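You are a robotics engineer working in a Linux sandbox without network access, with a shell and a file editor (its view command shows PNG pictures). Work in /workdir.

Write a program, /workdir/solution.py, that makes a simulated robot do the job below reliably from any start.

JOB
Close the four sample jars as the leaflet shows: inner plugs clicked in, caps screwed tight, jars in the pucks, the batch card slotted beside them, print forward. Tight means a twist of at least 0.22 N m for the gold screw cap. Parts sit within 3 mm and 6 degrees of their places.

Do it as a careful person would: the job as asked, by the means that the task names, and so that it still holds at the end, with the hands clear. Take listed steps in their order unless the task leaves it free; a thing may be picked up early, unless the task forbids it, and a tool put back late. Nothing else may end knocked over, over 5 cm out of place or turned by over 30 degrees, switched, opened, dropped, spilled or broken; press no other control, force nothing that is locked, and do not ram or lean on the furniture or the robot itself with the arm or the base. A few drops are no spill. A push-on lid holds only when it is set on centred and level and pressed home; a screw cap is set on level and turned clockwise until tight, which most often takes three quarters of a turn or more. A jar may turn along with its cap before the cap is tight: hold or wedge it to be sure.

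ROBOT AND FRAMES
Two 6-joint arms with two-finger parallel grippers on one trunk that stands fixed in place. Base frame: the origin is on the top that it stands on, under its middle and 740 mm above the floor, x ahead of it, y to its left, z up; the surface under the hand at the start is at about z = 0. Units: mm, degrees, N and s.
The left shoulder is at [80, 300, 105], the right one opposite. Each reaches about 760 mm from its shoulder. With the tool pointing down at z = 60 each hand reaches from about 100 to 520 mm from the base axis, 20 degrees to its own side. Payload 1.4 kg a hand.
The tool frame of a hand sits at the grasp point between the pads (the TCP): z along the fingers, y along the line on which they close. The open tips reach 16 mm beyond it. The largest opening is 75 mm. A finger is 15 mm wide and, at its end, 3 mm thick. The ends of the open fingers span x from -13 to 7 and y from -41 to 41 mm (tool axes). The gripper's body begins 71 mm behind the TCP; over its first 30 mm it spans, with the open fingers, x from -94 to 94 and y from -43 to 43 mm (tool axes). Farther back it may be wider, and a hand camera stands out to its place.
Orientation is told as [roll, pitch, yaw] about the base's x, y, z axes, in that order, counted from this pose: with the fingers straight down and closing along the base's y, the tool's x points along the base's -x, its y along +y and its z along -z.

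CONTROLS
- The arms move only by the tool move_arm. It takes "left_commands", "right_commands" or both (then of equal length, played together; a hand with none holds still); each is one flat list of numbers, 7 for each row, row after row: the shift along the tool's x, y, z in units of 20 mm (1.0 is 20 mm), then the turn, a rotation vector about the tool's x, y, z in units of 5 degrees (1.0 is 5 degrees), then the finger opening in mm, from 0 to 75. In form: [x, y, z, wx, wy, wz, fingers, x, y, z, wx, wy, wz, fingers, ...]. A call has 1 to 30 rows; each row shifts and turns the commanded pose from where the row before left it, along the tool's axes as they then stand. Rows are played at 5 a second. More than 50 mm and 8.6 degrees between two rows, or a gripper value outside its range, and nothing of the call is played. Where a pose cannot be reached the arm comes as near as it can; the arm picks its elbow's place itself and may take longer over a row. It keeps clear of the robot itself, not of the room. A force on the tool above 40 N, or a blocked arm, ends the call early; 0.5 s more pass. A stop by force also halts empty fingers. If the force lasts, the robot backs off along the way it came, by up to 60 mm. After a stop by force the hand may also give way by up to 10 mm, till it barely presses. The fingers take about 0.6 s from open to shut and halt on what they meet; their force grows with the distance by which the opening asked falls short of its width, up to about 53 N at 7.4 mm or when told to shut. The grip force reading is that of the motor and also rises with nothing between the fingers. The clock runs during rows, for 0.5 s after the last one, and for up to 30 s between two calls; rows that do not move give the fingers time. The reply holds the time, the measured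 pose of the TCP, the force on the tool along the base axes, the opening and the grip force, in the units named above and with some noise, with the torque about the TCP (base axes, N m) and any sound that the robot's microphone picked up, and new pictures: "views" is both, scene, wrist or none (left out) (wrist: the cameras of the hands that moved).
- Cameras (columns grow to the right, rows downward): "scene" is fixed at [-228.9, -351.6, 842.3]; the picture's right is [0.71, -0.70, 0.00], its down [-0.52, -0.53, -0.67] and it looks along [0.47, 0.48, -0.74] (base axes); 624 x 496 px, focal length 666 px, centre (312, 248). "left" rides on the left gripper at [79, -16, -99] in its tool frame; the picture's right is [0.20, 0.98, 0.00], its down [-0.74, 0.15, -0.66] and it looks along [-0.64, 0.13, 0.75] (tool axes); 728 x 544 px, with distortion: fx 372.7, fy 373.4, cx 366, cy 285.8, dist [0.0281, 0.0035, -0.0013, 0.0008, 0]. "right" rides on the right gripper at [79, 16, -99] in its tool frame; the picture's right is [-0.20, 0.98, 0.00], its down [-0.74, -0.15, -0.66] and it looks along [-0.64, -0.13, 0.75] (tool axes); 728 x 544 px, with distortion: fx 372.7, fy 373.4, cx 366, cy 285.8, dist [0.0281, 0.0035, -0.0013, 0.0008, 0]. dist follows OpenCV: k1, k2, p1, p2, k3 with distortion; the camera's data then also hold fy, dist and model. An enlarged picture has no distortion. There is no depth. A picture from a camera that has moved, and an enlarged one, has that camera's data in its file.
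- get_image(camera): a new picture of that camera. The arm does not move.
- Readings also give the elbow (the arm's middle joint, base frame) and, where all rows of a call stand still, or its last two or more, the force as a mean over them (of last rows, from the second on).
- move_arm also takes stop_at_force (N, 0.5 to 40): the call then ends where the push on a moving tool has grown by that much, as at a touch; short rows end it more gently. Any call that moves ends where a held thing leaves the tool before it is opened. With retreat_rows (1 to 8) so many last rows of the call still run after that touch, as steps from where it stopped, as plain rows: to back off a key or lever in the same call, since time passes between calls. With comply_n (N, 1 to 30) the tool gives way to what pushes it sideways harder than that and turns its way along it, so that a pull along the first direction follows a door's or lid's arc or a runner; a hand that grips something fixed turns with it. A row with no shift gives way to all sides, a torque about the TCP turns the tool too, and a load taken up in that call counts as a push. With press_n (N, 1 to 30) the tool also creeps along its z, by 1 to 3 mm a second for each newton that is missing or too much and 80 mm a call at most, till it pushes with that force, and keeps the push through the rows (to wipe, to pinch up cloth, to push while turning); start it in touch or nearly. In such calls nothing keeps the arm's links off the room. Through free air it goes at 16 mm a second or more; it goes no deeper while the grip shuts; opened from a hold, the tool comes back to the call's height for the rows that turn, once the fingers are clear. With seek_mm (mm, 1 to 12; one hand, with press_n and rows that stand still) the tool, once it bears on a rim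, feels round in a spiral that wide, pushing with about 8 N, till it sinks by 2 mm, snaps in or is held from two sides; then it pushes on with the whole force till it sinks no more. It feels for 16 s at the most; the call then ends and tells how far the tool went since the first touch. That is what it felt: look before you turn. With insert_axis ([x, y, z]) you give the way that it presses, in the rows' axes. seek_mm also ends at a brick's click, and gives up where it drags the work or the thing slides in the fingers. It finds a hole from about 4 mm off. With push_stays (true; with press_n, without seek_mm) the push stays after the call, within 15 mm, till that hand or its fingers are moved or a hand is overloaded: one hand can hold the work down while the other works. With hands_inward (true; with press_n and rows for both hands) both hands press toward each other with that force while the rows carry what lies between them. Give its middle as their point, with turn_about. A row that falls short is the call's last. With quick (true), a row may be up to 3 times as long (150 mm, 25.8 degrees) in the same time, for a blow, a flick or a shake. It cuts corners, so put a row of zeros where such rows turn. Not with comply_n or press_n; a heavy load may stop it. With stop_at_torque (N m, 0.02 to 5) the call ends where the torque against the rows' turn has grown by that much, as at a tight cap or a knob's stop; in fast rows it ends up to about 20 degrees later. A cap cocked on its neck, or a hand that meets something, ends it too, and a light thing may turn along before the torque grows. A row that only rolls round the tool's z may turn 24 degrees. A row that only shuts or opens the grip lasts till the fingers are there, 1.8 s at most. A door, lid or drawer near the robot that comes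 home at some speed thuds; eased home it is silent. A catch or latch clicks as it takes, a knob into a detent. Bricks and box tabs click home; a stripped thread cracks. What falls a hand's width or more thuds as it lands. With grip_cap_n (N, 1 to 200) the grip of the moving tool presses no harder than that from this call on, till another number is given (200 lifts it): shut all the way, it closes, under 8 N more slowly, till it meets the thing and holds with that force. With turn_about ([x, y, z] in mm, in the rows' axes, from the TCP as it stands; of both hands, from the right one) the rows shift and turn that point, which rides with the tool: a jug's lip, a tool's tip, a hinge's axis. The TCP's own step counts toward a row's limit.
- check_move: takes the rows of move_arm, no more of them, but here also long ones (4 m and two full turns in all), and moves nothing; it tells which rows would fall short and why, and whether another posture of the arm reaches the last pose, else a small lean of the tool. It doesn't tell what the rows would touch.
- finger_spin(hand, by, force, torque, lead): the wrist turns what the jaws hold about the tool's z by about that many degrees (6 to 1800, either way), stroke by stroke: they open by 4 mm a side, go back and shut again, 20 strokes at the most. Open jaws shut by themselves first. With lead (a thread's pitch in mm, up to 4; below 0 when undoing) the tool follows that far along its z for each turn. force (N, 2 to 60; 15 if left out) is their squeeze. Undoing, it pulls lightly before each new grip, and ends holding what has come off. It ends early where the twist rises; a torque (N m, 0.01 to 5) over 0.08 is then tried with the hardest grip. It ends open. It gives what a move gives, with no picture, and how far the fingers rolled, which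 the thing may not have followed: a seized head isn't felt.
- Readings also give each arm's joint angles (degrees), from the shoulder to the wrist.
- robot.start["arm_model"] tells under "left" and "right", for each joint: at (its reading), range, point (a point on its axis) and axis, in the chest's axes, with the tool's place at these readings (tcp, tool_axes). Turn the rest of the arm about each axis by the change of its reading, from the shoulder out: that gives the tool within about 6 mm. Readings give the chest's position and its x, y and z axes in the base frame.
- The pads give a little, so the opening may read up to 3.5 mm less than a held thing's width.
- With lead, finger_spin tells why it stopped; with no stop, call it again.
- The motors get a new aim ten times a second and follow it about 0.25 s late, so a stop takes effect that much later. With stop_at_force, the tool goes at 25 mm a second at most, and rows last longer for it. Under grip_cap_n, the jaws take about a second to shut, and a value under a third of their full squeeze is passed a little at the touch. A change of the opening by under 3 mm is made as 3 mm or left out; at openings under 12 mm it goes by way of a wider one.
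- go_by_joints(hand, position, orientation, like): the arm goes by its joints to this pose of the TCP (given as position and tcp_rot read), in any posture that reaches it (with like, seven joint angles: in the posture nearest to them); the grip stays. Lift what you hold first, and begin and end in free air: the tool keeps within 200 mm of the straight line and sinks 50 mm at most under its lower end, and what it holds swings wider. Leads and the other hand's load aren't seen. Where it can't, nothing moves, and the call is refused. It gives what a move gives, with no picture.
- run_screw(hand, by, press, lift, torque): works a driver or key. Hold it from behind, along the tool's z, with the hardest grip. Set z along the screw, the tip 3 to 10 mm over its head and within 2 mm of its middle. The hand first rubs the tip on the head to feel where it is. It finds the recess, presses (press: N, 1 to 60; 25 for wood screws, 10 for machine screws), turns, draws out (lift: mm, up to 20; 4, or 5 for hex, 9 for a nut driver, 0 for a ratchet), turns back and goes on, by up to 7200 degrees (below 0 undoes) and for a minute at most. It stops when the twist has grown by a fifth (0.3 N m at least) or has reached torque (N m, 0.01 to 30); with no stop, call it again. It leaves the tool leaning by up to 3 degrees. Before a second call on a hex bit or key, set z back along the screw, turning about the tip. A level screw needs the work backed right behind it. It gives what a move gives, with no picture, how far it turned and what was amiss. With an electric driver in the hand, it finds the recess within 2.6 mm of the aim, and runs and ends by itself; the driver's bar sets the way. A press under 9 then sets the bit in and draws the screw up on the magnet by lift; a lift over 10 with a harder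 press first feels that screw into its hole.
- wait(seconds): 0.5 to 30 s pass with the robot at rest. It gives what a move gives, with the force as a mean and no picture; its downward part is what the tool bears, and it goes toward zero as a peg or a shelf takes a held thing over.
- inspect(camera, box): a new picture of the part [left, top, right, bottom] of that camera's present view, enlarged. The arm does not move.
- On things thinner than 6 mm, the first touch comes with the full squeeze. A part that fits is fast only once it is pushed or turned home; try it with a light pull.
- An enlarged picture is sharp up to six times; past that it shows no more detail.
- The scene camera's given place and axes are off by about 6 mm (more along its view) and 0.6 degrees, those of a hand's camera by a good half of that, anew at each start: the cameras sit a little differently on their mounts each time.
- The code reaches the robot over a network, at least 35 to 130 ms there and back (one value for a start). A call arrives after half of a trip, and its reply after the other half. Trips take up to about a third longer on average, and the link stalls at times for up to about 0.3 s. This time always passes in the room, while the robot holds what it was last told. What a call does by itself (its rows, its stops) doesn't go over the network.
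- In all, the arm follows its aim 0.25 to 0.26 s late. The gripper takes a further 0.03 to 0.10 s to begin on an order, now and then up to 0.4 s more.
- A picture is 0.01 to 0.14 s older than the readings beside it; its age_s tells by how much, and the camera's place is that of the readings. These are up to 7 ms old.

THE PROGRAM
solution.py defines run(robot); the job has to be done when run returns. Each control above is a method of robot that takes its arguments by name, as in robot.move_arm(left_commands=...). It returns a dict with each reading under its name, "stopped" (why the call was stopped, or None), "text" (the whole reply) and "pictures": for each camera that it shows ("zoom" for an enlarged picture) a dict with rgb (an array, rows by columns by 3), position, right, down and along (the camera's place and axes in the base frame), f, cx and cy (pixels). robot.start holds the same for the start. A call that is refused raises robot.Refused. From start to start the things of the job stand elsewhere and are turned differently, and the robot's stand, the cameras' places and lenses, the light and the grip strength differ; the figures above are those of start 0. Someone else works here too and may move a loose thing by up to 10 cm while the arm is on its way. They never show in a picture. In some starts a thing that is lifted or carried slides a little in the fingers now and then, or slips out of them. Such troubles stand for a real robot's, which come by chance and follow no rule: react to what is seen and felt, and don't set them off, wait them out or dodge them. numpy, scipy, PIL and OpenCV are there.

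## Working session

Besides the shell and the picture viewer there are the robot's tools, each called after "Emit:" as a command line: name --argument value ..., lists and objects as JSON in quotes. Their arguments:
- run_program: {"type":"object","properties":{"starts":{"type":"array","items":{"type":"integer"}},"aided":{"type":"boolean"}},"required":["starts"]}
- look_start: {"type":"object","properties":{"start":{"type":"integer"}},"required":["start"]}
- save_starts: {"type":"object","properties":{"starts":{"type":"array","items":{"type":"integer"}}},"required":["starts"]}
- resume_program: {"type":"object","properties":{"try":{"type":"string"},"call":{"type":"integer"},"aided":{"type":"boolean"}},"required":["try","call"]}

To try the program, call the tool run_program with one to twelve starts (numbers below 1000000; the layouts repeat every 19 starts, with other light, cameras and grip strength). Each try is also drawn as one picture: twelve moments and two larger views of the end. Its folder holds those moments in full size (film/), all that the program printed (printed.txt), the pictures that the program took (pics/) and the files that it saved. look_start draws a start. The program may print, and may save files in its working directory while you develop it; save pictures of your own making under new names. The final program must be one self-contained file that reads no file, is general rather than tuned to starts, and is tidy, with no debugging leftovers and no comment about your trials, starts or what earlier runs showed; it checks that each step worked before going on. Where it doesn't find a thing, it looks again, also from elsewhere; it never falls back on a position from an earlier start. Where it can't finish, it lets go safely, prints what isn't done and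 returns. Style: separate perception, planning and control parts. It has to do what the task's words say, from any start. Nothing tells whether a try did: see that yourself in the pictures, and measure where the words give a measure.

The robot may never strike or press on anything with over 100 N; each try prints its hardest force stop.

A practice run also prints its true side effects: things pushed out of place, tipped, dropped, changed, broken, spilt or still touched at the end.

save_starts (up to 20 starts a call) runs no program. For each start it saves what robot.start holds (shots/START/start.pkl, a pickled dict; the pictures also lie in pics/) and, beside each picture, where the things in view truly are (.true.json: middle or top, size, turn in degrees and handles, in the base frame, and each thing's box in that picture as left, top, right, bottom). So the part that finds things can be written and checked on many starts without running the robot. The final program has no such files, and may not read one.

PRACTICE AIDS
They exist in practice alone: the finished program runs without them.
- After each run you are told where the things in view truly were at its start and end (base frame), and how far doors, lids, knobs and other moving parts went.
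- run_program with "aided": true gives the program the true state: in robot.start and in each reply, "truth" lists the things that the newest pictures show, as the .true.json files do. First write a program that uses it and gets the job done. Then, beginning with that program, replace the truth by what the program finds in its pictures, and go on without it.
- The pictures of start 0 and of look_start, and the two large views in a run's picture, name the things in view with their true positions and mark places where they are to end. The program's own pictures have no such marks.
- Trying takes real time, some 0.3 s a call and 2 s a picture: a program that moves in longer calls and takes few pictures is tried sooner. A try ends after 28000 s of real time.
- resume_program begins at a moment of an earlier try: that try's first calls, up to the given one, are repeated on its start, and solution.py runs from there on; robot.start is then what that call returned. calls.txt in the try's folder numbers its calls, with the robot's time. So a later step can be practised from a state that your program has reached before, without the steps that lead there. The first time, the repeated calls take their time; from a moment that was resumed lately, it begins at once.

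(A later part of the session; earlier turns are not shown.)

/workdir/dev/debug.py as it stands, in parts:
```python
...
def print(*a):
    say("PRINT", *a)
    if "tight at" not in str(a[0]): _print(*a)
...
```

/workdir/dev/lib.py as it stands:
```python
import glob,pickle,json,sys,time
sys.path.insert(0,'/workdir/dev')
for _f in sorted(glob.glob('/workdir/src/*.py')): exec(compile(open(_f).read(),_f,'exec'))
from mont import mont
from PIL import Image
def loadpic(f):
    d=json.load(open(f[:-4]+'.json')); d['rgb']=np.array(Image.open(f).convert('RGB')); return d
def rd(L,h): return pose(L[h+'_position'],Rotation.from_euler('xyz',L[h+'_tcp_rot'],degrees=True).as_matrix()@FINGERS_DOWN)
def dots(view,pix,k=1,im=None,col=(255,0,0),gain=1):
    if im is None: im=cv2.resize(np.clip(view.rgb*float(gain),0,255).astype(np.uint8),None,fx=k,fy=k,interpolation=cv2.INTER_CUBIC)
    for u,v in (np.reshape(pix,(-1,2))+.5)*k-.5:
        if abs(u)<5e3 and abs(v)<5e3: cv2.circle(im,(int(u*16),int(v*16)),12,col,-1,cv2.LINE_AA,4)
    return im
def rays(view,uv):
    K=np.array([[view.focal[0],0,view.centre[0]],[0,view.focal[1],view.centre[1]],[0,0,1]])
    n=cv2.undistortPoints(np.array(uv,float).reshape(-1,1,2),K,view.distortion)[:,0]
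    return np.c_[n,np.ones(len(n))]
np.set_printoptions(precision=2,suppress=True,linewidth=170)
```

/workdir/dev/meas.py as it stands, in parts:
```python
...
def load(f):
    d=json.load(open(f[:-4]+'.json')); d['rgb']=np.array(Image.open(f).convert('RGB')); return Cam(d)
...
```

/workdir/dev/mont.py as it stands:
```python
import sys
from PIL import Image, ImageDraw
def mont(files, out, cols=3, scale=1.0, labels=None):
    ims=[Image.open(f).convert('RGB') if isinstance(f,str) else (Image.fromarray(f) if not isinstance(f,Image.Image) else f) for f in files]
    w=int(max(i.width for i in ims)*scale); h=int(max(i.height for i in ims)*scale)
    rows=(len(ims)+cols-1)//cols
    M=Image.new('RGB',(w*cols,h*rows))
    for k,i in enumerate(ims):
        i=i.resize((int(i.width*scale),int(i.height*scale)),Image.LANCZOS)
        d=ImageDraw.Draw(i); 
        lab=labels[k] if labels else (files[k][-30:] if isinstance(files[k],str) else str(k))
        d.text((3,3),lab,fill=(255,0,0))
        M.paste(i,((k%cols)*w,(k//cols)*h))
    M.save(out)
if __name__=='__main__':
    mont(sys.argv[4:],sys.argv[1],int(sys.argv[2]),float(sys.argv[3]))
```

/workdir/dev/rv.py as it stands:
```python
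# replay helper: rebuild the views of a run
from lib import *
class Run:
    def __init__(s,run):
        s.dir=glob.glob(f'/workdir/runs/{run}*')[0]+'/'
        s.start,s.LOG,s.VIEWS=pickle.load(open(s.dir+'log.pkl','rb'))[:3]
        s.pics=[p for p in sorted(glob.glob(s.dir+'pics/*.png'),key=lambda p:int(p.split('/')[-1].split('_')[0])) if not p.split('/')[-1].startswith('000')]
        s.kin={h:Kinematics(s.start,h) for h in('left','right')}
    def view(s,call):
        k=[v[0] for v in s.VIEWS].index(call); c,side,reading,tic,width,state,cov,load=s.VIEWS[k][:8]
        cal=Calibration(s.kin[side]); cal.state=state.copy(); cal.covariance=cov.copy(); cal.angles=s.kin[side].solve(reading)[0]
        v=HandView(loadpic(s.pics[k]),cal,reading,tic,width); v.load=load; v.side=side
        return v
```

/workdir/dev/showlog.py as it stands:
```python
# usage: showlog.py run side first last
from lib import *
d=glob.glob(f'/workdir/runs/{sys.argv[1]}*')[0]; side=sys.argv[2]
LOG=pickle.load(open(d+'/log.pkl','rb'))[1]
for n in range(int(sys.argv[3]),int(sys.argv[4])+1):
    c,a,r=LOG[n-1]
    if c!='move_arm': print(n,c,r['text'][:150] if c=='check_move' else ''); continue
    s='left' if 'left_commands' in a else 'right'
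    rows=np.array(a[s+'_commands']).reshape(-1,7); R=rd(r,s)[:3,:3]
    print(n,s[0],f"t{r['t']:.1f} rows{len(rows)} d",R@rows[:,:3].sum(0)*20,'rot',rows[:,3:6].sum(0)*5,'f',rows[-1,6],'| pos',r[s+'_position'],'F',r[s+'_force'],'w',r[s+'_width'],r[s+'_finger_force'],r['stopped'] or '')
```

```bash
cd /workdir && cat src/20_vision.py
```

```text
# =============================================================================
# Perception: pictures, outlines, and fitting one to the other
# =============================================================================

class View:
    """One picture with its lens and the pose that its camera is believed to have."""

    def __init__(self, picture):
        self.rgb = picture["rgb"]
        self.image = cv2.GaussianBlur(self.rgb.astype(np.float32), (0, 0), 0.7)
        self.size = np.array(self.rgb.shape[1::-1])
        self.focal = np.array([picture["f"], picture.get("fy", picture["f"])], float)
        self.centre = np.array([picture["cx"], picture["cy"]]) - 0.5
        self.distortion = np.array(picture.get("dist", [0] * 5), float)
        axes = np.array([picture["right"], picture["down"], picture["along"]]).T
        self.told_pose = pose(picture["position"], Rotation.from_matrix(axes).as_matrix())
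        self.pose = self.told_pose
        self.hidden = np.zeros(self.rgb.shape[:2], bool)

    def pixels(self, local):
        """Pixels of points given in the camera's frame; points behind it land far outside."""
        depth = np.maximum(local[..., 2], 1.0)
        x, y = np.clip(local[..., 0] / depth, -3, 3), np.clip(local[..., 1] / depth, -3, 3)
        k1, k2, p1, p2 = self.distortion[:4]
        r2 = x * x + y * y
        gain = 1 + k1 * r2 + k2 * r2 * r2
        bent = np.stack([x * gain + 2 * p1 * x * y + p2 * (r2 + 2 * x * x),
                         y * gain + p1 * (r2 + 2 * y * y) + 2 * p2 * x * y], -1)
        return np.where(local[..., 2:] > 1.0, bent * self.focal + self.centre, -1e4)

    def project(self, points):
        return self.pixels(apply(inverse(self.pose), points))

    def shows(self, pixels, border=2):
        """Which pixels lie in the picture and are not hidden by the camera's own hand."""
        inside = ((pixels >= border) & (pixels < self.size - 1 - border)).all(-1)
        index = np.clip(pixels, 0, self.size - 1).astype(int)
        return inside & ~self.hidden[index[..., 1], index[..., 0]]

    def sample(self, pixels):
        flat = pixels.reshape(-1, 2)[:, ::-1].T
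        planes = [map_coordinates(self.image[..., c], flat, order=1, mode="nearest") for c in range(3)]
        return np.stack(planes, -1).reshape(pixels.shape[:-1] + (3,))

    def colours(self, points):
        """Colours at those of the points that the picture shows."""
        pixels = self.project(points)
        return self.sample(pixels[self.shows(pixels)])


@dataclass
class Outline:
    """Points on a thing's visible edges.

    `across` points over the edge, along the surface; `step` is +1 where it gets
    brighter that way, -1 where it gets darker and 0 where either may happen.
    """
    points: np.ndarray
    along: np.ndarray
    across: np.ndarray
    step: np.ndarray

    @classmethod
    def joined(cls, parts):
        return cls(*(np.concatenate([getattr(p, name) for p in parts]) for name in cls.__annotations__))

    @classmethod
    def circle(cls, centre, radius, step=0, count=72):
        angles = (np.arange(count) + 0.5) * 2 * np.pi / count
        outward = np.c_[np.cos(angles), np.sin(angles), np.zeros(count)]
        return cls(np.add(centre, radius * outward), np.cross(UP, outward), outward, np.full(count, step))

    @classmethod
    def line(cls, first, last, across, step=0, spacing=2.5):
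        span = np.subtract(last, first)
        count = max(2, round(np.linalg.norm(span) / spacing))
        points = first + np.linspace(0, 1, count)[:, None] * span
        along = np.tile(span / np.linalg.norm(span), (count, 1))
        return cls(points, along, np.tile(np.asarray(across, float), (count, 1)), np.full(count, step))

    def where(self, keep):
        return Outline(self.points[keep], self.along[keep], self.across[keep], self.step[keep])

    def facing(self, eye, low, high=1.0):
        """The points whose `across` is turned toward the eye by a cosine between low and high."""
        toward = (eye - self.points) * [1, 1, 0]
        cosine = (toward * self.across).sum(1) / np.maximum(np.linalg.norm(toward, axis=1), 1e-6)
        return self.where((cosine >= low) & (cosine <= high))

    def clear_of(self, eye, cylinders):
        """The points that no upright cylinder (x, y, radius, bottom, top) hides from the eye."""
        keep = np.ones(len(self.points), bool)
        ray = eye - self.points
        flat = np.maximum((ray[:, :2] ** 2).sum(1), 1e-6)
        for x, y, radius, bottom, top in cylinders:
            enter, leave = [np.clip((z - self.points[:, 2]) / ray[:, 2], 0, 1) for z in (bottom, top)]
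            offset = np.array([x, y]) - self.points[:, :2]
            nearest = np.clip((offset * ray[:, :2]).sum(1) / flat, enter, leave)
            keep &= (np.linalg.norm(offset - nearest[:, None] * ray[:, :2], axis=1) > radius) | (leave <= enter)
        return self.where(keep)


@dataclass
class Fit:
    """A thing's pose in the camera's frame, and how well the picture bears it out."""
    in_camera: np.ndarray
    information: np.ndarray
    support: float
    count: int

    def good(self, support, count):
        return self.support >= support and self.count >= count


class EdgeFitter:
    """Moves an outline until it lies on the edges of a picture."""

    WEAKEST_EDGE = 1.5      # grey levels per pixel
    EDGE_NOISE = 0.35       # pixels
    INDEPENDENT_POINTS = 60

    def __init__(self, view, outline_for):
        """`outline_for(eye)` gives the outline as seen from a point in the thing's own frame."""
        self.view, self.outline_for = view, outline_for

    def _visible(self, in_camera):
        outline = self.outline_for(inverse(in_camera)[:3, 3])
        outline = outline.where(self.view.shows(self.view.pixels(apply(in_camera, outline.points)), border=4))
        at, ahead, beyond = [self.view.pixels(apply(in_camera, outline.points + 0.1 * offset))
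                             for offset in (0.0, outline.along, outline.across)]
        normal = (ahead - at)[:, ::-1] * [1, -1]
        normal /= np.maximum(np.linalg.norm(normal, axis=1), 1e-9)[:, None]
        normal *= np.where(((beyond - at) * normal).sum(1) < 0, -1, 1)[:, None]
        return outline, at, normal

    def _edge_strength(self, outline, at, normal, offsets):
        profile = self.view.sample(at[:, None] + normal[:, None] * offsets[None, :, None])
        spacing = offsets[1] - offsets[0]
        slope = gaussian_filter1d(profile, 0.5 / spacing, axis=1, order=1, mode="nearest") / spacing
        either_way = np.sqrt((slope ** 2).mean(2))
        return np.where(outline.step[:, None] == 0, either_way, slope.mean(2) * outline.step[:, None])

    def _jacobian(self, in_camera, points, normal):
        local = apply(in_camera, points)
        scaled = normal * self.view.focal / local[:, 2:]
        pull = np.c_[scaled, -(scaled * local[:, :2]).sum(1) / local[:, 2]] @ in_camera[:3, :3]
        return np.c_[pull, np.radians(np.cross(points, pull))]

    def search(self, guess, spans, stride):
        """The best of a grid of shifts of the guess, up to `spans` along the thing's axes."""
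        outline, at, normal = self._visible(guess)
        if len(at) < 10:
            return guess
        grid = [np.arange(-(span // stride), span // stride + 1) * stride for span in spans]
        shifts = np.stack(np.meshgrid(*grid), -1).reshape(-1, 3)
        moves = self._jacobian(guess, outline.points, normal)[:, :3] @ shifts.T
        reach = math.ceil(min(np.abs(moves).max(), 60.0)) + 2
        strength = self._edge_strength(outline, at, normal, np.arange(-reach, reach + 0.1, 0.5))
        strength = gaussian_filter1d(strength / (np.abs(strength) + 6.0), 1.5, axis=1)
        index = np.clip(np.round((moves + reach) * 2).astype(int), 0, strength.shape[1] - 1)
        return guess @ pose(shifts[np.take_along_axis(strength, index, 1).sum(0).argmax()])

    def refine(self, guess, covariance, first=None, reaches=(5.0, 4.0, 3.0, 2.0, 2.0, 1.5)):
        """Robust least squares on the edges near the outline; `covariance` is that of the guess."""
        current = guess if first is None else first
        prior = np.linalg.inv(covariance)
        for reach in reaches:
            outline, at, normal = self._visible(current)
            if len(at) < 10:
                return Fit(guess, np.zeros((6, 6)), 0.0, 0)
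            offsets = np.arange(-reach - 0.75, reach + 0.8, 0.25)
            strength = self._edge_strength(outline, at, normal, offsets)
            peak = (strength[:, 1:-1] >= strength[:, :-2]) & (strength[:, 1:-1] > strength[:, 2:])
            merit = np.where(peak, strength[:, 1:-1], 0.0) * np.exp(-0.5 * (offsets[1:-1] / reach) ** 2)
            found = merit.max(1) > self.WEAKEST_EDGE
            miss = offsets[1:-1][merit.argmax(1)]
            jacobian = self._jacobian(current, outline.points, normal)
            worth = found * min(1.0, self.INDEPENDENT_POINTS / max(found.sum(), 1)) / self.EDGE_NOISE ** 2
            back, change = twist_between(current, guess), np.zeros(6)
            for _ in range(4):
                weight = worth / (1 + ((miss - jacobian @ change) / (0.3 * reach)) ** 2)
                information = jacobian.T @ (jacobian * weight[:, None])
                change = np.linalg.solve(information + prior, jacobian.T @ (weight * miss) + prior @ back)
            current = current @ twist_pose(change)
        close = found & (np.abs(miss - jacobian @ change) < 0.8)
        return Fit(current, information, close.mean(), int(close.sum()))
```

```bash
cd /workdir && for s in 21 6 16 8; do echo == $s; grep -n "snap at\|PRINT\|RECOVER\|STRAIGHT" runs/026_start$s/dev.txt | cut -c1-200; done; cd dev; python3 showlog.py 026_start21 r 222 238
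```

```text
== 21
70:[273 #172]   snap at [0.7, -1.4, 19.1] [0.2, -0.1, 0.5]
83:[316 #205]   snap at [1.1, -1.9, 20.9] [-0.2, -0.3, 0.0]
96:[365 #235]   snap at [-0.2, 0.7, 0.1] [1.4, 0.5, 1.3]
109:[425 #269]   snap at [0.4, 0.2, 0.2] [-0.3, 0.1, 27.3]
132:[541 #345] PRINT cap 1 is tight at 0.30 N m
155:[673 #431] PRINT cap 2 is tight at 0.29 N m
178:[788 #507] PRINT cap 3 is tight at 0.41 N m
217:[914 #610] PRINT cap 4 is tight at 0.36 N m
== 6
42:[192 #113] PRINT the jar of puck 2: the jar did not go down into its place
43:[192 #113]   RECOVER
118:[466 #296]   snap at [0.1, 0.2, 20.2] [0.7, -0.3, 0.2]
131:[512 #331]   snap at [-1.2, -0.1, 19.7] [1.9, 0.4, 0.5]
144:[558 #369]   snap at [-0.1, -0.3, 20.0] [0.3, 0.6, -0.5]
157:[606 #408]   snap at [-1.9, -0.3, 24.2] [0.4, -0.8, 0.4]
180:[720 #492] PRINT cap 1 is tight at 0.39 N m
203:[834 #571] PRINT cap 2 is tight at 0.40 N m
226:[944 #649] PRINT cap 3 is tight at 0.35 N m
250:[1056 #730] PRINT cap 4 is tight at 0.35 N m
== 16
70:[290 #174]   snap at [-2.1, 1.0, 24.5] [1.1, 0.3, 0.2]
83:[335 #207]   snap at [-1.3, 0.2, 24.0] [-0.3, -0.4, 0.0]
96:[394 #242]   snap at [0.4, 0.5, 0.3] [0.1, 1.1, 19.4]
109:[460 #278]   snap at [0.4, 0.7, 1.0] [0.0, 0.6, 23.8]
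132:[584 #357] PRINT cap 1 is tight at 0.41 N m
155:[708 #433] PRINT cap 2 is tight at 0.39 N m
180:[844 #524] PRINT cap 3 is tight at 0.31 N m
187:[858 #533] PRINT the cap of puck 4: the right hand cannot set the cap down as it holds it
188:[858 #533]   RECOVER
213:[986 #627] PRINT cap 4 is tight at 0.32 N m
== 8
70:[291 #180]   snap at [1.4, -0.9, 19.7] [0.8, -0.6, 0.1]
83:[329 #207]   snap at [0.5, -0.8, 21.0] [0.2, -0.1, 1.0]
96:[368 #236]   snap at [1.2, -0.7, 21.6] [0.4, 0.4, -0.1]
109:[428 #271]   snap at [0.9, 0.5, 1.9] [1.4, 1.0, 26.8]
132:[554 #357] PRINT cap 1 is tight at 0.35 N m
155:[678 #434] PRINT cap 2 is tight at 0.29 N m
178:[806 #508] PRINT cap 3 is tight at 0.30 N m
236:[813 #565] PRINT the cap of puck 4: no hand gets at a cap
237:[813 #565]   RECOVER
309:[885 #650] PRINT the cap of puck 4: no hand gets at a cap
310:[885 #650]   RECOVER
382:[966 #738] PRINT the cap of puck 4: no hand gets at a cap
383:[966 #738]   RECOVER
455:[1048 #826] PRINT the cap of puck 4: no hand gets at a cap
456:[1048 #826]   RECOVER
528:[1130 #914] PRINT the cap of puck 4: no hand gets at a cap
529:[1130 #914]   RECOVER
601:[1212 #1003] PRINT the cap of puck 4: no hand gets at a cap
602:[1212 #1003]   RECOVER
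613:[1266 #1031] PRINT Not done: the cap of puck 4 (no hand gets at a cap)
222 l t338.7 rows1 d [-0.07 -0.86  1.28] rot [ 0.01 -0.24  0.03] f 0.0 | pos [415.0, -20.6, 99.2] F [2.5, -3.7, 1.0] w 43.0 15.5 
223 l t339.4 rows1 d [-0.4   0.01  1.11] rot [-0.14 -0.08  0.08] f 0.0 | pos [413.7, -19.7, 98.8] F [2.8, -2.8, 1.2] w 43.0 15.8 
224 l t340.1 rows1 d [ 0.31 -0.48  1.33] rot [-0.05 -0.08  0.03] f 0.0 | pos [414.2, -20.3, 102.0] F [-1.2, 1.5, -1.0] w 43.0 15.1 
225 l t341.3 rows3 d [ 0.07 -0.03 -7.02] rot [-0.01  0.03 -0.01] f 0.0 | pos [414.2, -20.7, 97.6] F [2.1, -1.3, 2.5] w 43.0 15.3 
226 l t342.5 rows2 d [0. 0. 0.] rot [0. 0. 0.] f 60.0 | pos [414.0, -20.6, 97.4] F [1.9, -1.2, 1.3] w 60.1 0.1 
227 l t344.0 rows5 d [-1.4   1.58 47.77] rot [ 0.11 -0.25  0.05] f 60.0 | pos [416.1, -22.1, 139.1] F [-3.9, 4.0, -3.7] w 60.1 0.1 
228 l t350.1 rows27 d [-608.34  174.64   53.91] rot [-27.82   3.37 -82.52] f 60.0 | pos [181.6, 464.7, 175.9] F [0.9, -0.6, 0.7] w 60.1 0.1 
229 r t356.3 rows28 d [-133.91  509.5   -22.53] rot [-16.45  -4.54 -82.35] f 60.0 | pos [420.4, -11.2, 137.1] F [-1.7, -1.1, -0.8] w 60.1 0.2 
230 r t357.2 rows1 d [ 0.07 -0.08 -3.92] rot [-0.11  0.4   0.08] f 60.0 | pos [420.8, -11.6, 131.1] F [-5.2, -4.2, -3.2] w 60.1 0.0 
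231 get_image 
232 r t362.2 rows2 d [0. 0. 0.] rot [0. 0. 0.] f 0.0 | pos [420.7, -11.3, 130.9] F [-0.5, -0.3, -0.2] w 0.0 10.5 
233 r t363.3 rows3 d [  3.85   2.7  -29.8 ] rot [0.02 4.49 0.17] f 0.0 | pos [424.6, -8.0, 106.4] F [2.1, 2.0, 2.0] w 0.0 10.6 
234 r t364.1 rows1 d [ 0.33  0.1  -3.29] rot [-0.07  0.4  -0.01] f 0.0 | pos [424.7, -7.9, 101.3] F [0.0, 0.1, 0.0] w 0.0 10.7 
235 r t365.2 rows3 d [ 0.03  0.03 -8.99] rot [ 0.   -0.01 -0.  ] f 0.0 | pos [426.4, -6.5, 91.6] F [1.4, 0.5, 1.3] w 0.0 10.8 
236 r t366.2 rows2 d [ 0.02  0.01 12.  ] rot [-0.    0.01 -0.  ] f 0.0 | pos [424.9, -7.9, 102.6] F [3.5, 2.9, 1.1] w 0.0 10.2 
237 r t372.4 rows27 d [-502.86 -164.63   83.68] rot [16.11  0.85 82.41] f 0.0 | pos [234.8, -429.0, 167.8] F [0.5, 0.4, 0.3] w 0.0 10.8 
238 check_move every row is in reach
```

```bash
cd /workdir && sed -n 84,112p runs/026_start21/dev.txt | cut -c1-260; cd dev; python3 - <<'E'
from lib import *
LOG=pickle.load(open('/workdir/runs/026_start21/log.pkl','rb'))[1]
for n in range(205,272):
    c,a,r=LOG[n-1]
    h=[l for l in r['text'].splitlines() if l.startswith('heard')]
    if h: print(n,c,h)
E
```

```text
[319 #206] == the plug of puck 3 real 358
[319 #207] PLAN left plug [265.3 259.1  20. ] -> [411.5 -15.3  66.5] merit 8.4 lean 12 grip [-3.5  0.  19.4] heading 0 
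[323 #209]   confirm plug True 0.96/135 R0.94/87 [265.6 259.2  20. ] moved [0.3 0.  0. ] T[263, 266]z[20.0, 27.0]t0y-90
[325 #211]   confirm plug True 0.91/127 r0.88/21 [265.1 259.   20. ] moved [-0.5 -0.2  0. ] T[263, 266]z[20.0, 27.0]t0y-90
[329 #214]   grip w 43.0 15.5
[329 #214]   tips at -0.0
[336 #218]   held 0.82/97 [-0.   0.1  0.5  0.1 -0.5 -0. ] R0.75/159 w 43.0 at [412.2 -12.7  91.9] t0 T[420, 1]z[89.0, 96.0]t0y-120
[337 #220]   held 0.80/96 [-0.1 -0.   0.1  0.   0.   0. ] R0.76/164 w 43.0 at [411.7 -13.4  78.9] t0 T[420, 0]z[75.0, 83.0]t1y-121
[341 #225]   down [ 0.3 -0.3  4.3 -0.1 -0.4  0. ] [2.1, -1.3, 2.5]
[357 #230]   stand_over plug right lean 12 stroke 0.0 merit 12.4
[357 #231]   seated plug 0.93/130 R0.86/172 [ 0.9  0.2  0.6  0.3 -0.3  0. ] T[421, -2]z[67.0, 74.0]t0y-120
[365 #235]    * heard: snap
[365 #235]   snap at [-0.2, 0.7, 0.1] [1.4, 0.5, 1.3]
[366 #236] == the plug of puck 4 real 403
[372 #238] PLAN left plug [199.9 261.7  20. ] -> [408.  -99.3  66.5] merit 5.2 lean 26 grip [-6.2  0.  19.4] heading -45 
[376 #240]   confirm plug True 0.99/139 R0.71/141 [199.5 261.5  20. ] moved [-0.4 -0.1  0. ] T[197, 266]z[20.0, 27.0]t0y-90
[378 #242]   confirm plug True 0.90/124 R0.65/129 [199.4 261.5  20. ] moved [-0.1 -0.1  0. ] T[197, 266]z[20.0, 27.0]t0y-90
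[383 #245]   grip w 43.3 16.1
[383 #245]   tips at 1.2
[390 #249]   held 0.87/105 [-0.   0.1  0.5 -0.  -0.6 -0. ] R0.65/94 w 43.3 at [406.6 -99.1  95.1] t1 T[418, -86]z[91.0, 99.0]t1y-79
[391 #251]   held 0.84/102 [-0.1 -0.   0.  -0.   0.  -0. ] R0.63/94 w 43.3 at [406.5 -99.7  81.9] t0 T[418, -87]z[78.0, 86.0]t0y-79
[396 #256]   down [ 0.8  0.   2.6  0.1 -0.2  0.1] [0.6, -2.0, 1.6]
[410 #260]   stand_over plug right lean 12 stroke 0.0 merit 14.0
[410 #261]   seated plug 0.93/130 R0.80/192 [ 0.5 -0.4  0.3  0.1 -0.5 -0. ] T[420, -86]z[67.0, 74.0]t0y-80
[425 #269]    * heard: snap
[425 #269]   snap at [0.4, 0.2, 0.2] [-0.3, 0.1, 27.3]
[428 #270] == the cap of puck 1 real 466
[434 #272] PLAN left cap [ 299.  -205.2    0. ] -> [418.6 152.5  57.5] merit 9.1 lean 26 grip [-6.2  0.  22.9] heading 0 
[442 #275]   confirm cap True 0.82/112 R0.86/71 [ 300.6 -206.     0. ] moved [ 1.6 -0.8  0. ] T[315, -196]z[0.0, 21.0]t0y-86
205 move_arm ['heard: snap']
235 move_arm ['heard: snap']
269 move_arm ['heard: snap']
```

```bash
cd /workdir/runs/026_start21 && ls | head -50; ls film | head -30; sed -n 225,240p calls.txt | cut -c1-200; ls pics | head -5; ls pics | wc -l; ls pics | grep -c true
```

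```text
calls.txt
dev.txt
film
film.png
log.pkl
o0061_seated_jar.jpg
o0087_seated_jar.jpg
o0115_seated_jar.jpg
o0133_held.jpg
o0140_seated_jar.jpg
o0166_seated_plug.jpg
o0199_seated_plug.jpg
o0231_seated_plug.jpg
o0261_seated_plug.jpg
o0285_held.jpg
o0287_held.jpg
o0298_seated_cap.jpg
o0345_seated_cap.jpg
o0381_seated_cap.jpg
o0431_seated_cap.jpg
o0458_seated_cap.jpg
o0507_seated_cap.jpg
o0560_seated_cap.jpg
o0610_seated_cap.jpg
o0613_confirm.jpg
o0615_confirm.jpg
o0625_held.jpg
o0627_held.jpg
o0639_seated_card.jpg
pics
printed.txt
solution.py
00_0s.png
01_41s.png
02_72s.png
03_115s.png
04_163s.png
05_239s.png
06_295s.png
07_415s.png
08_576s.png
09_753s.png
10_837s.png
11_958s.png
225 341.3 s move_arm
226 342.5 s move_arm
227 344.0 s move_arm
228 350.1 s move_arm
229 356.3 s move_arm
230 357.2 s move_arm
231 357.2 s get_image
232 362.2 s move_arm
233 363.3 s move_arm
234 364.1 s move_arm
235 365.2 s move_arm
236 366.2 s move_arm
237 372.4 s move_arm
238 372.5 s check_move
239 376.5 s move_arm
240 376.6 s get_image
000_left.json
000_left.png
000_right.json
000_right.png
000_scene.json
184
0
```

```bash
cd /workdir/dev && ls; cat mk.py | head -40; cat plan_test.py; sed -n 28,62p ../runs/026_start6/dev.txt | cut -c1-230; sed -n 178,200p ../runs/026_start16/dev.txt | cut -c1-230
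```

```text
ba.py
ba2.py
base.py
cal.pkl
cover.py
debug.py
e1.py
e2.py
e3.py
ed.py
fing.py
fr.py
fr2.py
fric.py
kin0.py
lib.py
meas.py
mk.py
mkracks.py
mont.py
plan_test.py
plot.py
prof.py
racks.pkl
racks.py
rv.py
showlog.py
slot.py
t_cal1.py
t_cal2.py
t_cal3.py
t_card.py
t_find.py
t_first.py
t_load.py
t_log.py
t_map.py
t_rack.py
t_stiff.py
tips.py
v1.py
v2.py
x1.py
x2.py
x3.py
x4.py
x5.py
x6.py
x7.py
x_calib.py
x_common.py
x_creep.py
x_plug.py
x_plug2.py
x_plug3.py
x_side.py
x_survey.py
from rv import *
import base64
R=Run('017'); v=[v for v in R.VIEWS if v[0]==548][0]
rack=pose([423.6,288.,0],turn([0,0,bearing(np.array([426.6-420.7,414-162.1]))-90]))
S=dict(start={k:x for k,x in R.start.items() if k!='truth'},view=v,rack=rack,latest=R.LOG[546][2])
open('/tmp/x.py','w').write(open(sys.argv[1]).read().replace('@STATE@',base64.b64encode(pickle.dumps(S)).decode()))
# offline: plan the whole job on the true layouts
from lib import *
class L:
    def __init__(s,st): s.latest=st
Arm.could_follow=lambda s,t: True
racks=pickle.load(open('racks.pkl','rb')) if glob.glob('racks.pkl') else None
def lean_of(g): return -math.degrees(math.atan2(-g[0,2],-g[2,2]))
def layout(n):
    st=pickle.load(open(f'../shots/{n}/start.pkl','rb')); T={}
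    for f in glob.glob(f'../shots/{n}/**/*.true.json',recursive=True):
        for t in json.load(open(f))['things']: T[(t['name'],tuple(t['centre'][:2]))]=t
    sc=Scene(); sc.rack=racks[n]
    for t in T.values():
        for k in KINDS:
            if t['name'].endswith(k.name): sc.things.append(Thing(k,pose([*t['centre'][:2],k.stands_at],turn([0,0,t['yaw']+90 if k is CARD else 0])),1))
    return st,sc
if __name__=='__main__':
  for n in map(int,sys.argv[1:] or range(19)):
    st,sc=layout(n); arms=[Arm(L(st),h) for h in('left','right')]; out=[]; t0=time.time()
    miss=[sc.unaccounted(k) for k in KINDS]
    for k in KINDS:
        for i in range(k.count):
            seat=sc.seat(k,i)
            for _ in range(3):
                if not sc.of_kind(k): out.append('?'); break
                tr=next(iter((card_transfers if k is CARD else round_transfers)(arms,sc,k,seat)),None)
                if tr is None: out.append(f'{k.name}:NONE'); break
                out.append(f"{k.name[0] if k is not CARD else 'CARD'}{tr.arm.side[0].upper()}{lean_of(tr.stance.grip) if k is not CARD else math.degrees(math.acos(-tr.stance.grip[2,2])):.0f}h{wrapped(bearing(-tr.stance.tool()[:3, 0]) - bearing(tr.thing.position - tr.arm.foot)):.0f}/{tr.stance.merit or tr.merit:.0f}"+('' if tr.place is seat else '>'))
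                sc.take_away(tr.thing)
                if tr.place is seat: break
                sc.things.append(Thing(k,tr.place,1))
            sc.seated.append((k,i))
            if k is CAP:
                arm=min(arms,key=lambda a:gap(seat[:3,3],a.foot))
                ok=next(((s,l) for s,l in itertools.product((104.,80.,56.),(30,24)) if stances_at(arm,sc,seat,grip_in_part(k,l),k.grip_opening,finger_hover(k),s)),None)
                if ok!=(104.,30): out.append(f'[{ok}]')
    print(n,miss,' '.join(out),f'{time.time()-t0:.0f}s',flush=True)
[144 #65]   down [-0.1 -0.   1.4 -0.5 -0.2  0.1] [0.2, 0.2, -0.4]
[147 #68]   seated jar 0.86/114 R0.88/90 [-0.7  0.3  0.3  0.6  0.4  0. ] T[419, 466]z[30.0, 71.0]t0y64
[147 #68] == the jar of puck 2 real 169
[147 #69] PLAN left jar [351.  323.2   0. ] -> [426.1 377.9  30. ] merit 11.3 lean 33 grip [-7.4  0.  33.5] heading 0 
[154 #73]   confirm jar True 0.91/106 R0.87/568 [350.7 322.9   0. ] moved [-0.3 -0.3  0. ] T[347, 325]z[0.0, 41.0]t0y60
[155 #75]   confirm jar True 0.94/127 R0.82/388 [351.2 323.1   0. ] moved [0.5 0.3 0. ] T[347, 325]z[0.0, 41.0]t0y60
[162 #81]   grip w 52.6 29.2
[162 #81]   tips at 14.9
[166 #85]   held 0.81/109 [-0.2 -0.2  0.1  0.3  0.  -0. ] R0.81/173 w 52.6 at [422.4 375.6  76.5] t1 T[417, 380]z[55.0, 98.0]t1y97
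[168 #87]   held 0.71/96 [ 0.2 -0.  -0.1 -0.1  0.1 -0. ] R0.81/138 w 52.6 at [421.9 375.5  65.9] t1 T[416, 380]z[45.0, 87.0]t1y98
[176 #96]   held 0.83/112 [-0.6 -0.   0.2  0.   0.1  0. ] R0.83/171 w 52.6 at [424.8 377.3  78.2] t0 T[419, 382]z[57.0, 99.0]t0y98
[178 #98]   held 0.80/108 [ 0.3 -0.  -0.1 -0.1 -0.1 -0. ] R0.82/172 w 52.6 at [426.8 377.7  71.6] t0 T[421, 382]z[51.0, 92.0]t1y98
[185 #105]   held 0.84/113 [ 0.1  0.  -0.   0.1 -0.1 -0. ] R0.82/171 w 52.6 at [426.1 378.3  75.1] t0 T[420, 383]z[54.0, 96.0]t0y98
[186 #107]   held 0.81/109 [ 0.4  0.1 -0.1  0.  -0.  -0. ] R0.80/170 w 52.6 at [426.5 379.2  67.5] t0 T[420, 384]z[47.0, 88.0]t0y98
[192 #113] PRINT the jar of puck 2: the jar did not go down into its place
[192 #113]   RECOVER
[196 #116]   held 0.80/108 [ 0.3 -0.2 -0.  -0.2 -0.3 -0. ] R0.73/187 w 52.6 at [309.2 343.1  41.7] t0 T[304, 344]z[21.0, 62.0]t0y66
[197 #118]   held 0.91/123 [ 0.1  0.  -0.  -0.1 -0.1 -0. ] R0.79/274 w 52.6 at [310.2 343.   30.4] t0 T[305, 343]z[10.0, 51.0]t0y65
[204 #126]   down [ 0.8 -0.8  0.2 -0.1 -0.4  0.1] [0.0, -1.3, -1.2]
[207 #129] PLAN left jar [310. 340.   0.] -> [426.1 377.9  30. ] merit 12.8 lean 12 grip [-3.5  0.  33.9] heading 0 
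[210 #131]   confirm jar True 0.92/121 R0.92/487 [310.5 339.1   0. ] moved [ 0.5 -0.9  0. ] T[306, 340]z[0.0, 41.0]t0y65
[212 #133]   confirm jar True 0.94/124 R0.87/324 [310.7 339.1   0. ] moved [ 0.2 -0.   0. ] T[306, 340]z[0.0, 41.0]t0y65
[219 #139]   grip w 52.6 29.0
[219 #139]   tips at 14.7
[223 #143]   held 0.73/97 [-0.1  0.1  0.3  0.3  0.  -0. ] R0.86/132 w 52.6 at [423.6 373.8  78.7] t1 T[418, 378]z[58.0, 99.0]t0y112
[224 #145]   held 0.78/103 [-0.  -0.   0.  -0.1  0.  -0. ] R0.90/99 w 52.6 at [424.4 374.5  68.1] t0 T[419, 379]z[47.0, 88.0]t0y113
[232 #153]   down [ 0.4 -0.7  1.1 -0.4 -0.  -0.2] [0.2, 0.0, -0.3]
[234 #156]   seated jar 0.89/119 R0.89/107 [0.5 0.5 0.3 0.3 0.2 0. ] T[421, 383]z[30.0, 71.0]t0y113
[234 #156] == the jar of puck 3 real 284
[238 #158]  take_in R0.88/486 [2, 0, 0, 0]
[244 #160]  take_in R0.97/157 [2, 0, 0, 0]
[249 #162]  take_in r0.00/0 [2, 0, 0, 0]
[254 #164]  take_in R0.90/254 [2, 0, 0, 0]
[258 #166]  take_in R0.89/296 [2, 0, 0, 0]
[263 #168]  take_in R0.88/426 [1, 0, 0, 0]
[841 #521]   feel F36 twist 0.34
[844 #524]   seated cap 0.96/130 R0.71/96 [ 0.1  1.  -0.9  0.2  0.1  0. ] T[419, -2]z[58.0, 79.0]t0y-43
[844 #524] PRINT cap 3 is tight at 0.31 N m
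[844 #524] == the cap of puck 4 real 983
[844 #525] PLAN right cap [ 172.1 -312.9    0. ] -> [419.7 -87.6  57.5] merit 7.7 lean -10 grip [ 1.1  0.  23.5] heading -60 
[850 #527]   confirm cap True 0.88/120 r0.00/0 [ 171.2 -313.3    0. ] moved [-0.9 -0.4  0. ] T[175, -313]z[0.0, 21.0]t0y60
[852 #529]   confirm cap True 0.95/129 r0.00/0 [ 172.  -313.9    0. ] moved [ 0.8 -0.6  0. ] T[175, -313]z[0.0, 21.0]t0y60
[857 #532]   grip w 55.1 34.5
[857 #532]   tips at 5.2
[858 #533] PRINT the cap of puck 4: the right hand cannot set the cap down as it holds it
[858 #533]   RECOVER
[862 #536]   held 0.86/91 [ 0.1 -0.1  0.4  0.2  0.1 -0. ] r1.00/17 w 55.1 at [ 309.9 -318.8   33.1] t0 T[312, -317]z[23.0, 44.0]t0y122
[863 #538]   held 0.86/91 [ 0. -0.  0.  0. -0. -0.] r1.00/10 w 55.1 at [ 310.1 -318.8   20.5] t0 T[312, -317]z[10.0, 31.0]t0y122
[871 #546]   down [ 1.8 -0.4  0.9  0.  -0.4 -0. ] [1.3, 0.4, 0.0]
[874 #549] PLAN right cap [ 310. -320.    0.] -> [419.7 -87.6  57.5] merit 12.8 lean 12 grip [-3.5  0.  22.9] heading 0 
[877 #551]   confirm cap True 0.87/119 r1.00/58 [ 313.1 -320.4    0. ] moved [ 3.1 -0.4  0. ] T[314, -318]z[0.0, 21.0]t0y122
[879 #553]   confirm cap True 0.90/123 r1.00/31 [ 312.8 -320.3    0. ] moved [-0.3  0.1  0. ] T[314, -318]z[0.0, 21.0]t0y122
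[886 #559]   grip w 55.1 33.7
[886 #559]   tips at 3.8
[891 #563]   held 0.84/92 [ 0.1 -0.1 -0.2 -0.  -0.2  0. ] R0.81/171 w 55.1 at [419.1 -90.2 101.8] t0 T[418, -89]z[93.0, 114.0]t0y172
[892 #565]   held 0.89/98 [ 0.  -0.   0.  -0.1 -0.1  0. ] R0.78/166 w 55.1 at [419.2 -90.4  89.6] t0 T[419, -89]z[80.0, 102.0]t0y172
[899 #571]   down [ 0.5  0.8  1.7 -0.2  0.1  0.1] [2.8, 1.3, 3.7]
[904 #574]   turn 60 F7
```

```bash
cd /workdir/dev && python3 showlog.py 026_start6 l 84 113 | cut -c1-200; python3 showlog.py 026_start16 r 532 534 | cut -c1-250; python3 - <<'E'
from lib import *
LOG=pickle.load(open('/workdir/runs/026_start16/log.pkl','rb'))[1]
print(LOG[532][2]['text'][:900])
E
```

```text
84 l t166.2 rows10 d [51.37 74.36 27.74] rot [-19.42   0.54 -32.16] f 0.0 | pos [412.9, 376.7, 86.6] F [-2.4, -0.1, -2.0] w 52.6 29.5 
85 get_image 
86 l t167.5 rows2 d [ -0.48   1.67 -11.72] rot [-0.07 -0.2  -0.3 ] f 0.0 | pos [412.5, 376.2, 76.0] F [-3.4, 0.0, -1.3] w 52.6 29.4 
87 get_image 
88 l t168.6 rows1 d [ 0.   -0.46 -2.52] rot [-0.07 -0.18  0.01] f 0.0 | pos [413.3, 378.1, 73.1] F [-2.5, -1.6, -2.3] w 52.6 29.7 
89 l t169.4 rows1 d [1.77 0.26 1.52] rot [ 0.11 -0.49 -0.08] f 0.0 | pos [414.3, 377.4, 73.5] F [0.9, 0.2, -1.1] w 52.6 28.5 
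90 l t170.3 rows1 d [1.23 0.64 1.3 ] rot [ 0.12 -0.33  0.02] f 0.0 | pos [415.1, 378.7, 73.9] F [-0.5, -0.2, -0.9] w 52.6 29.4 
91 l t171.1 rows1 d [ 0.79 -0.07  1.07] rot [ 0.09 -0.22 -0.03] f 0.0 | pos [416.3, 378.4, 74.7] F [2.3, -0.6, -1.6] w 52.6 29.2 
92 l t171.9 rows1 d [0.13 0.09 0.63] rot [ 0.   -0.11 -0.08] f 0.0 | pos [416.5, 378.4, 75.2] F [-1.4, 0.3, -1.4] w 52.6 29.4 
93 l t173.7 rows6 d [  0.1    0.02 -19.16] rot [0.01 0.02 0.02] f 0.0 | pos [417.6, 379.0, 67.1] F [-1.6, -0.4, 5.9] w 52.6 29.6 
94 l t174.8 rows3 d [ 0.13 -0.08 21.64] rot [ 0.01 -0.    0.  ] f 0.0 | pos [416.1, 378.1, 76.1] F [-0.5, 0.4, -2.4] w 52.6 29.3 
95 l t176.2 rows4 d [ 0.01 -0.03 12.05] rot [0. 0. 0.] f 0.0 | pos [415.6, 377.7, 87.9] F [0.2, 0.8, -2.0] w 52.6 29.3 
96 get_image 
97 l t177.6 rows2 d [  0.45   0.02 -12.23] rot [ 0.06 -0.05  0.11] f 0.0 | pos [417.3, 378.2, 81.2] F [0.8, 0.0, 0.2] w 52.6 29.0 
98 get_image 
99 l t178.7 rows1 d [-0.14 -0.04 -2.48] rot [-0.1   0.04  0.05] f 0.0 | pos [416.6, 378.3, 79.3] F [0.4, 0.7, 0.0] w 52.6 29.0 
100 l t179.5 rows1 d [ 0.08  0.04 -2.  ] rot [-0.08  0.12  0.08] f 0.0 | pos [416.7, 378.0, 76.5] F [0.8, -0.5, -0.4] w 52.6 29.4 
101 l t180.3 rows1 d [ 0.02  0.2  -0.46] rot [-0.08  0.12  0.08] f 0.0 | pos [417.0, 378.0, 76.0] F [-0.9, -0.5, 0.2] w 52.6 29.5 
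102 l t182.0 rows6 d [  0.15   0.09 -19.15] rot [0.   0.01 0.  ] f 0.0 | pos [417.2, 378.8, 66.3] F [-0.9, -1.0, 4.6] w 52.6 29.7 
103 l t183.2 rows3 d [ 0.09 -0.07 21.65] rot [ 0.01 -0.01 -0.  ] f 0.0 | pos [416.4, 378.8, 74.4] F [-4.2, -0.6, -2.2] w 52.6 29.0 
104 l t184.6 rows4 d [ 0.04 -0.04 12.06] rot [ 0. -0. -0.] f 0.0 | pos [416.3, 379.3, 84.9] F [-0.1, -0.6, -1.9] w 52.6 29.5 
105 get_image 
106 l t185.9 rows2 d [ -0.36   0.7  -12.02] rot [-0.06  0.11 -0.16] f 0.0 | pos [416.6, 380.0, 77.3] F [1.3, -0.6, -0.1] w 52.6 29.2 
107 get_image 
108 l t187.0 rows1 d [-0.06 -0.19 -2.36] rot [ 0.03 -0.01 -0.03] f 0.0 | pos [417.3, 380.2, 75.4] F [0.1, -0.4, -0.9] w 52.6 29.4 
109 l t187.8 rows1 d [-0.54 -0.8   0.24] rot [ 0.02  0.18 -0.12] f 0.0 | pos [415.3, 379.9, 74.2] F [-1.5, -0.5, -1.6] w 52.6 29.2 
110 l t188.6 rows1 d [ 0.55 -0.64  0.89] rot [ 0.08 -0.1   0.07] f 0.0 | pos [416.2, 378.4, 74.4] F [-4.3, -0.4, -3.2] w 52.6 29.4 
111 l t189.3 rows1 d [0.06 0.19 0.78] rot [-0.   -0.1  -0.07] f 0.0 | pos [416.1, 378.5, 75.0] F [-0.8, -0.1, -1.5] w 52.6 29.3 
112 l t191.1 rows6 d [  0.12  -0.01 -19.15] rot [0.01 0.02 0.01] f 0.0 | pos [417.7, 378.9, 67.0] F [-1.2, -1.8, 5.6] w 52.6 28.9 
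113 l t192.3 rows3 d [ 0.13 -0.07 21.65] rot [ 0.01 -0.01 -0.  ] f 0.0 | pos [417.1, 376.7, 74.9] F [1.1, 0.4, -1.3] w 52.6 29.0 
532 r t856.6 rows2 d [0. 0. 0.] rot [0. 0. 0.] f 0.0 | pos [175.6, -316.8, 24.6] F [0.7, -0.4, 1.2] w 55.1 34.5 
533 r t857.8 rows3 d [ 0.22  0.04 22.13] rot [-0.01 -0.01 -0.  ] f 0.0 | pos [175.2, -315.7, 44.8] F [0.0, 0.6, -3.1] w 55.1 33.7 
534 check_move every row is in reach
t: 857.8
left_position: [206.4, 438.3, 171.2]
left_tcp_rot: [-1.5, -10.0, 45.4]
left_force: [-0.4, 0.1, 0.3]
left_ft_torque: [-0.01, -0.04, 0.02]
left_width: 71.8
left_finger_force: 0.0
left_joint angles: [-44.7, -13.9, 0.0, 105.3, 78.6, 88.6, 0.7]
left_elbow: [29.0, 269.0, 361.1]
right_position: [175.2, -315.7, 44.8]
right_tcp_rot: [1.1, 9.9, -67.1]
right_force: [0.0, 0.6, -3.1]
right_ft_torque: [-0.02, -0.07, 0.04]
right_width: 55.1
right_finger_force: 33.7
right_joint angles: [-30.6, -19.2, 0.0, 141.4, 65.1, 83.3, 36.1]
right_elbow: [3.0, -266.0, 354.1]
right joints allow a turn about the tool's z of: [30.0, -40.0]
chest position: [-0.1, -0.0, 104.9]
chest axes: [[1.0, 0.0, 0.0], [0.0, 1.0, 0.0], [0.0, 0.0, 1.0]]
```

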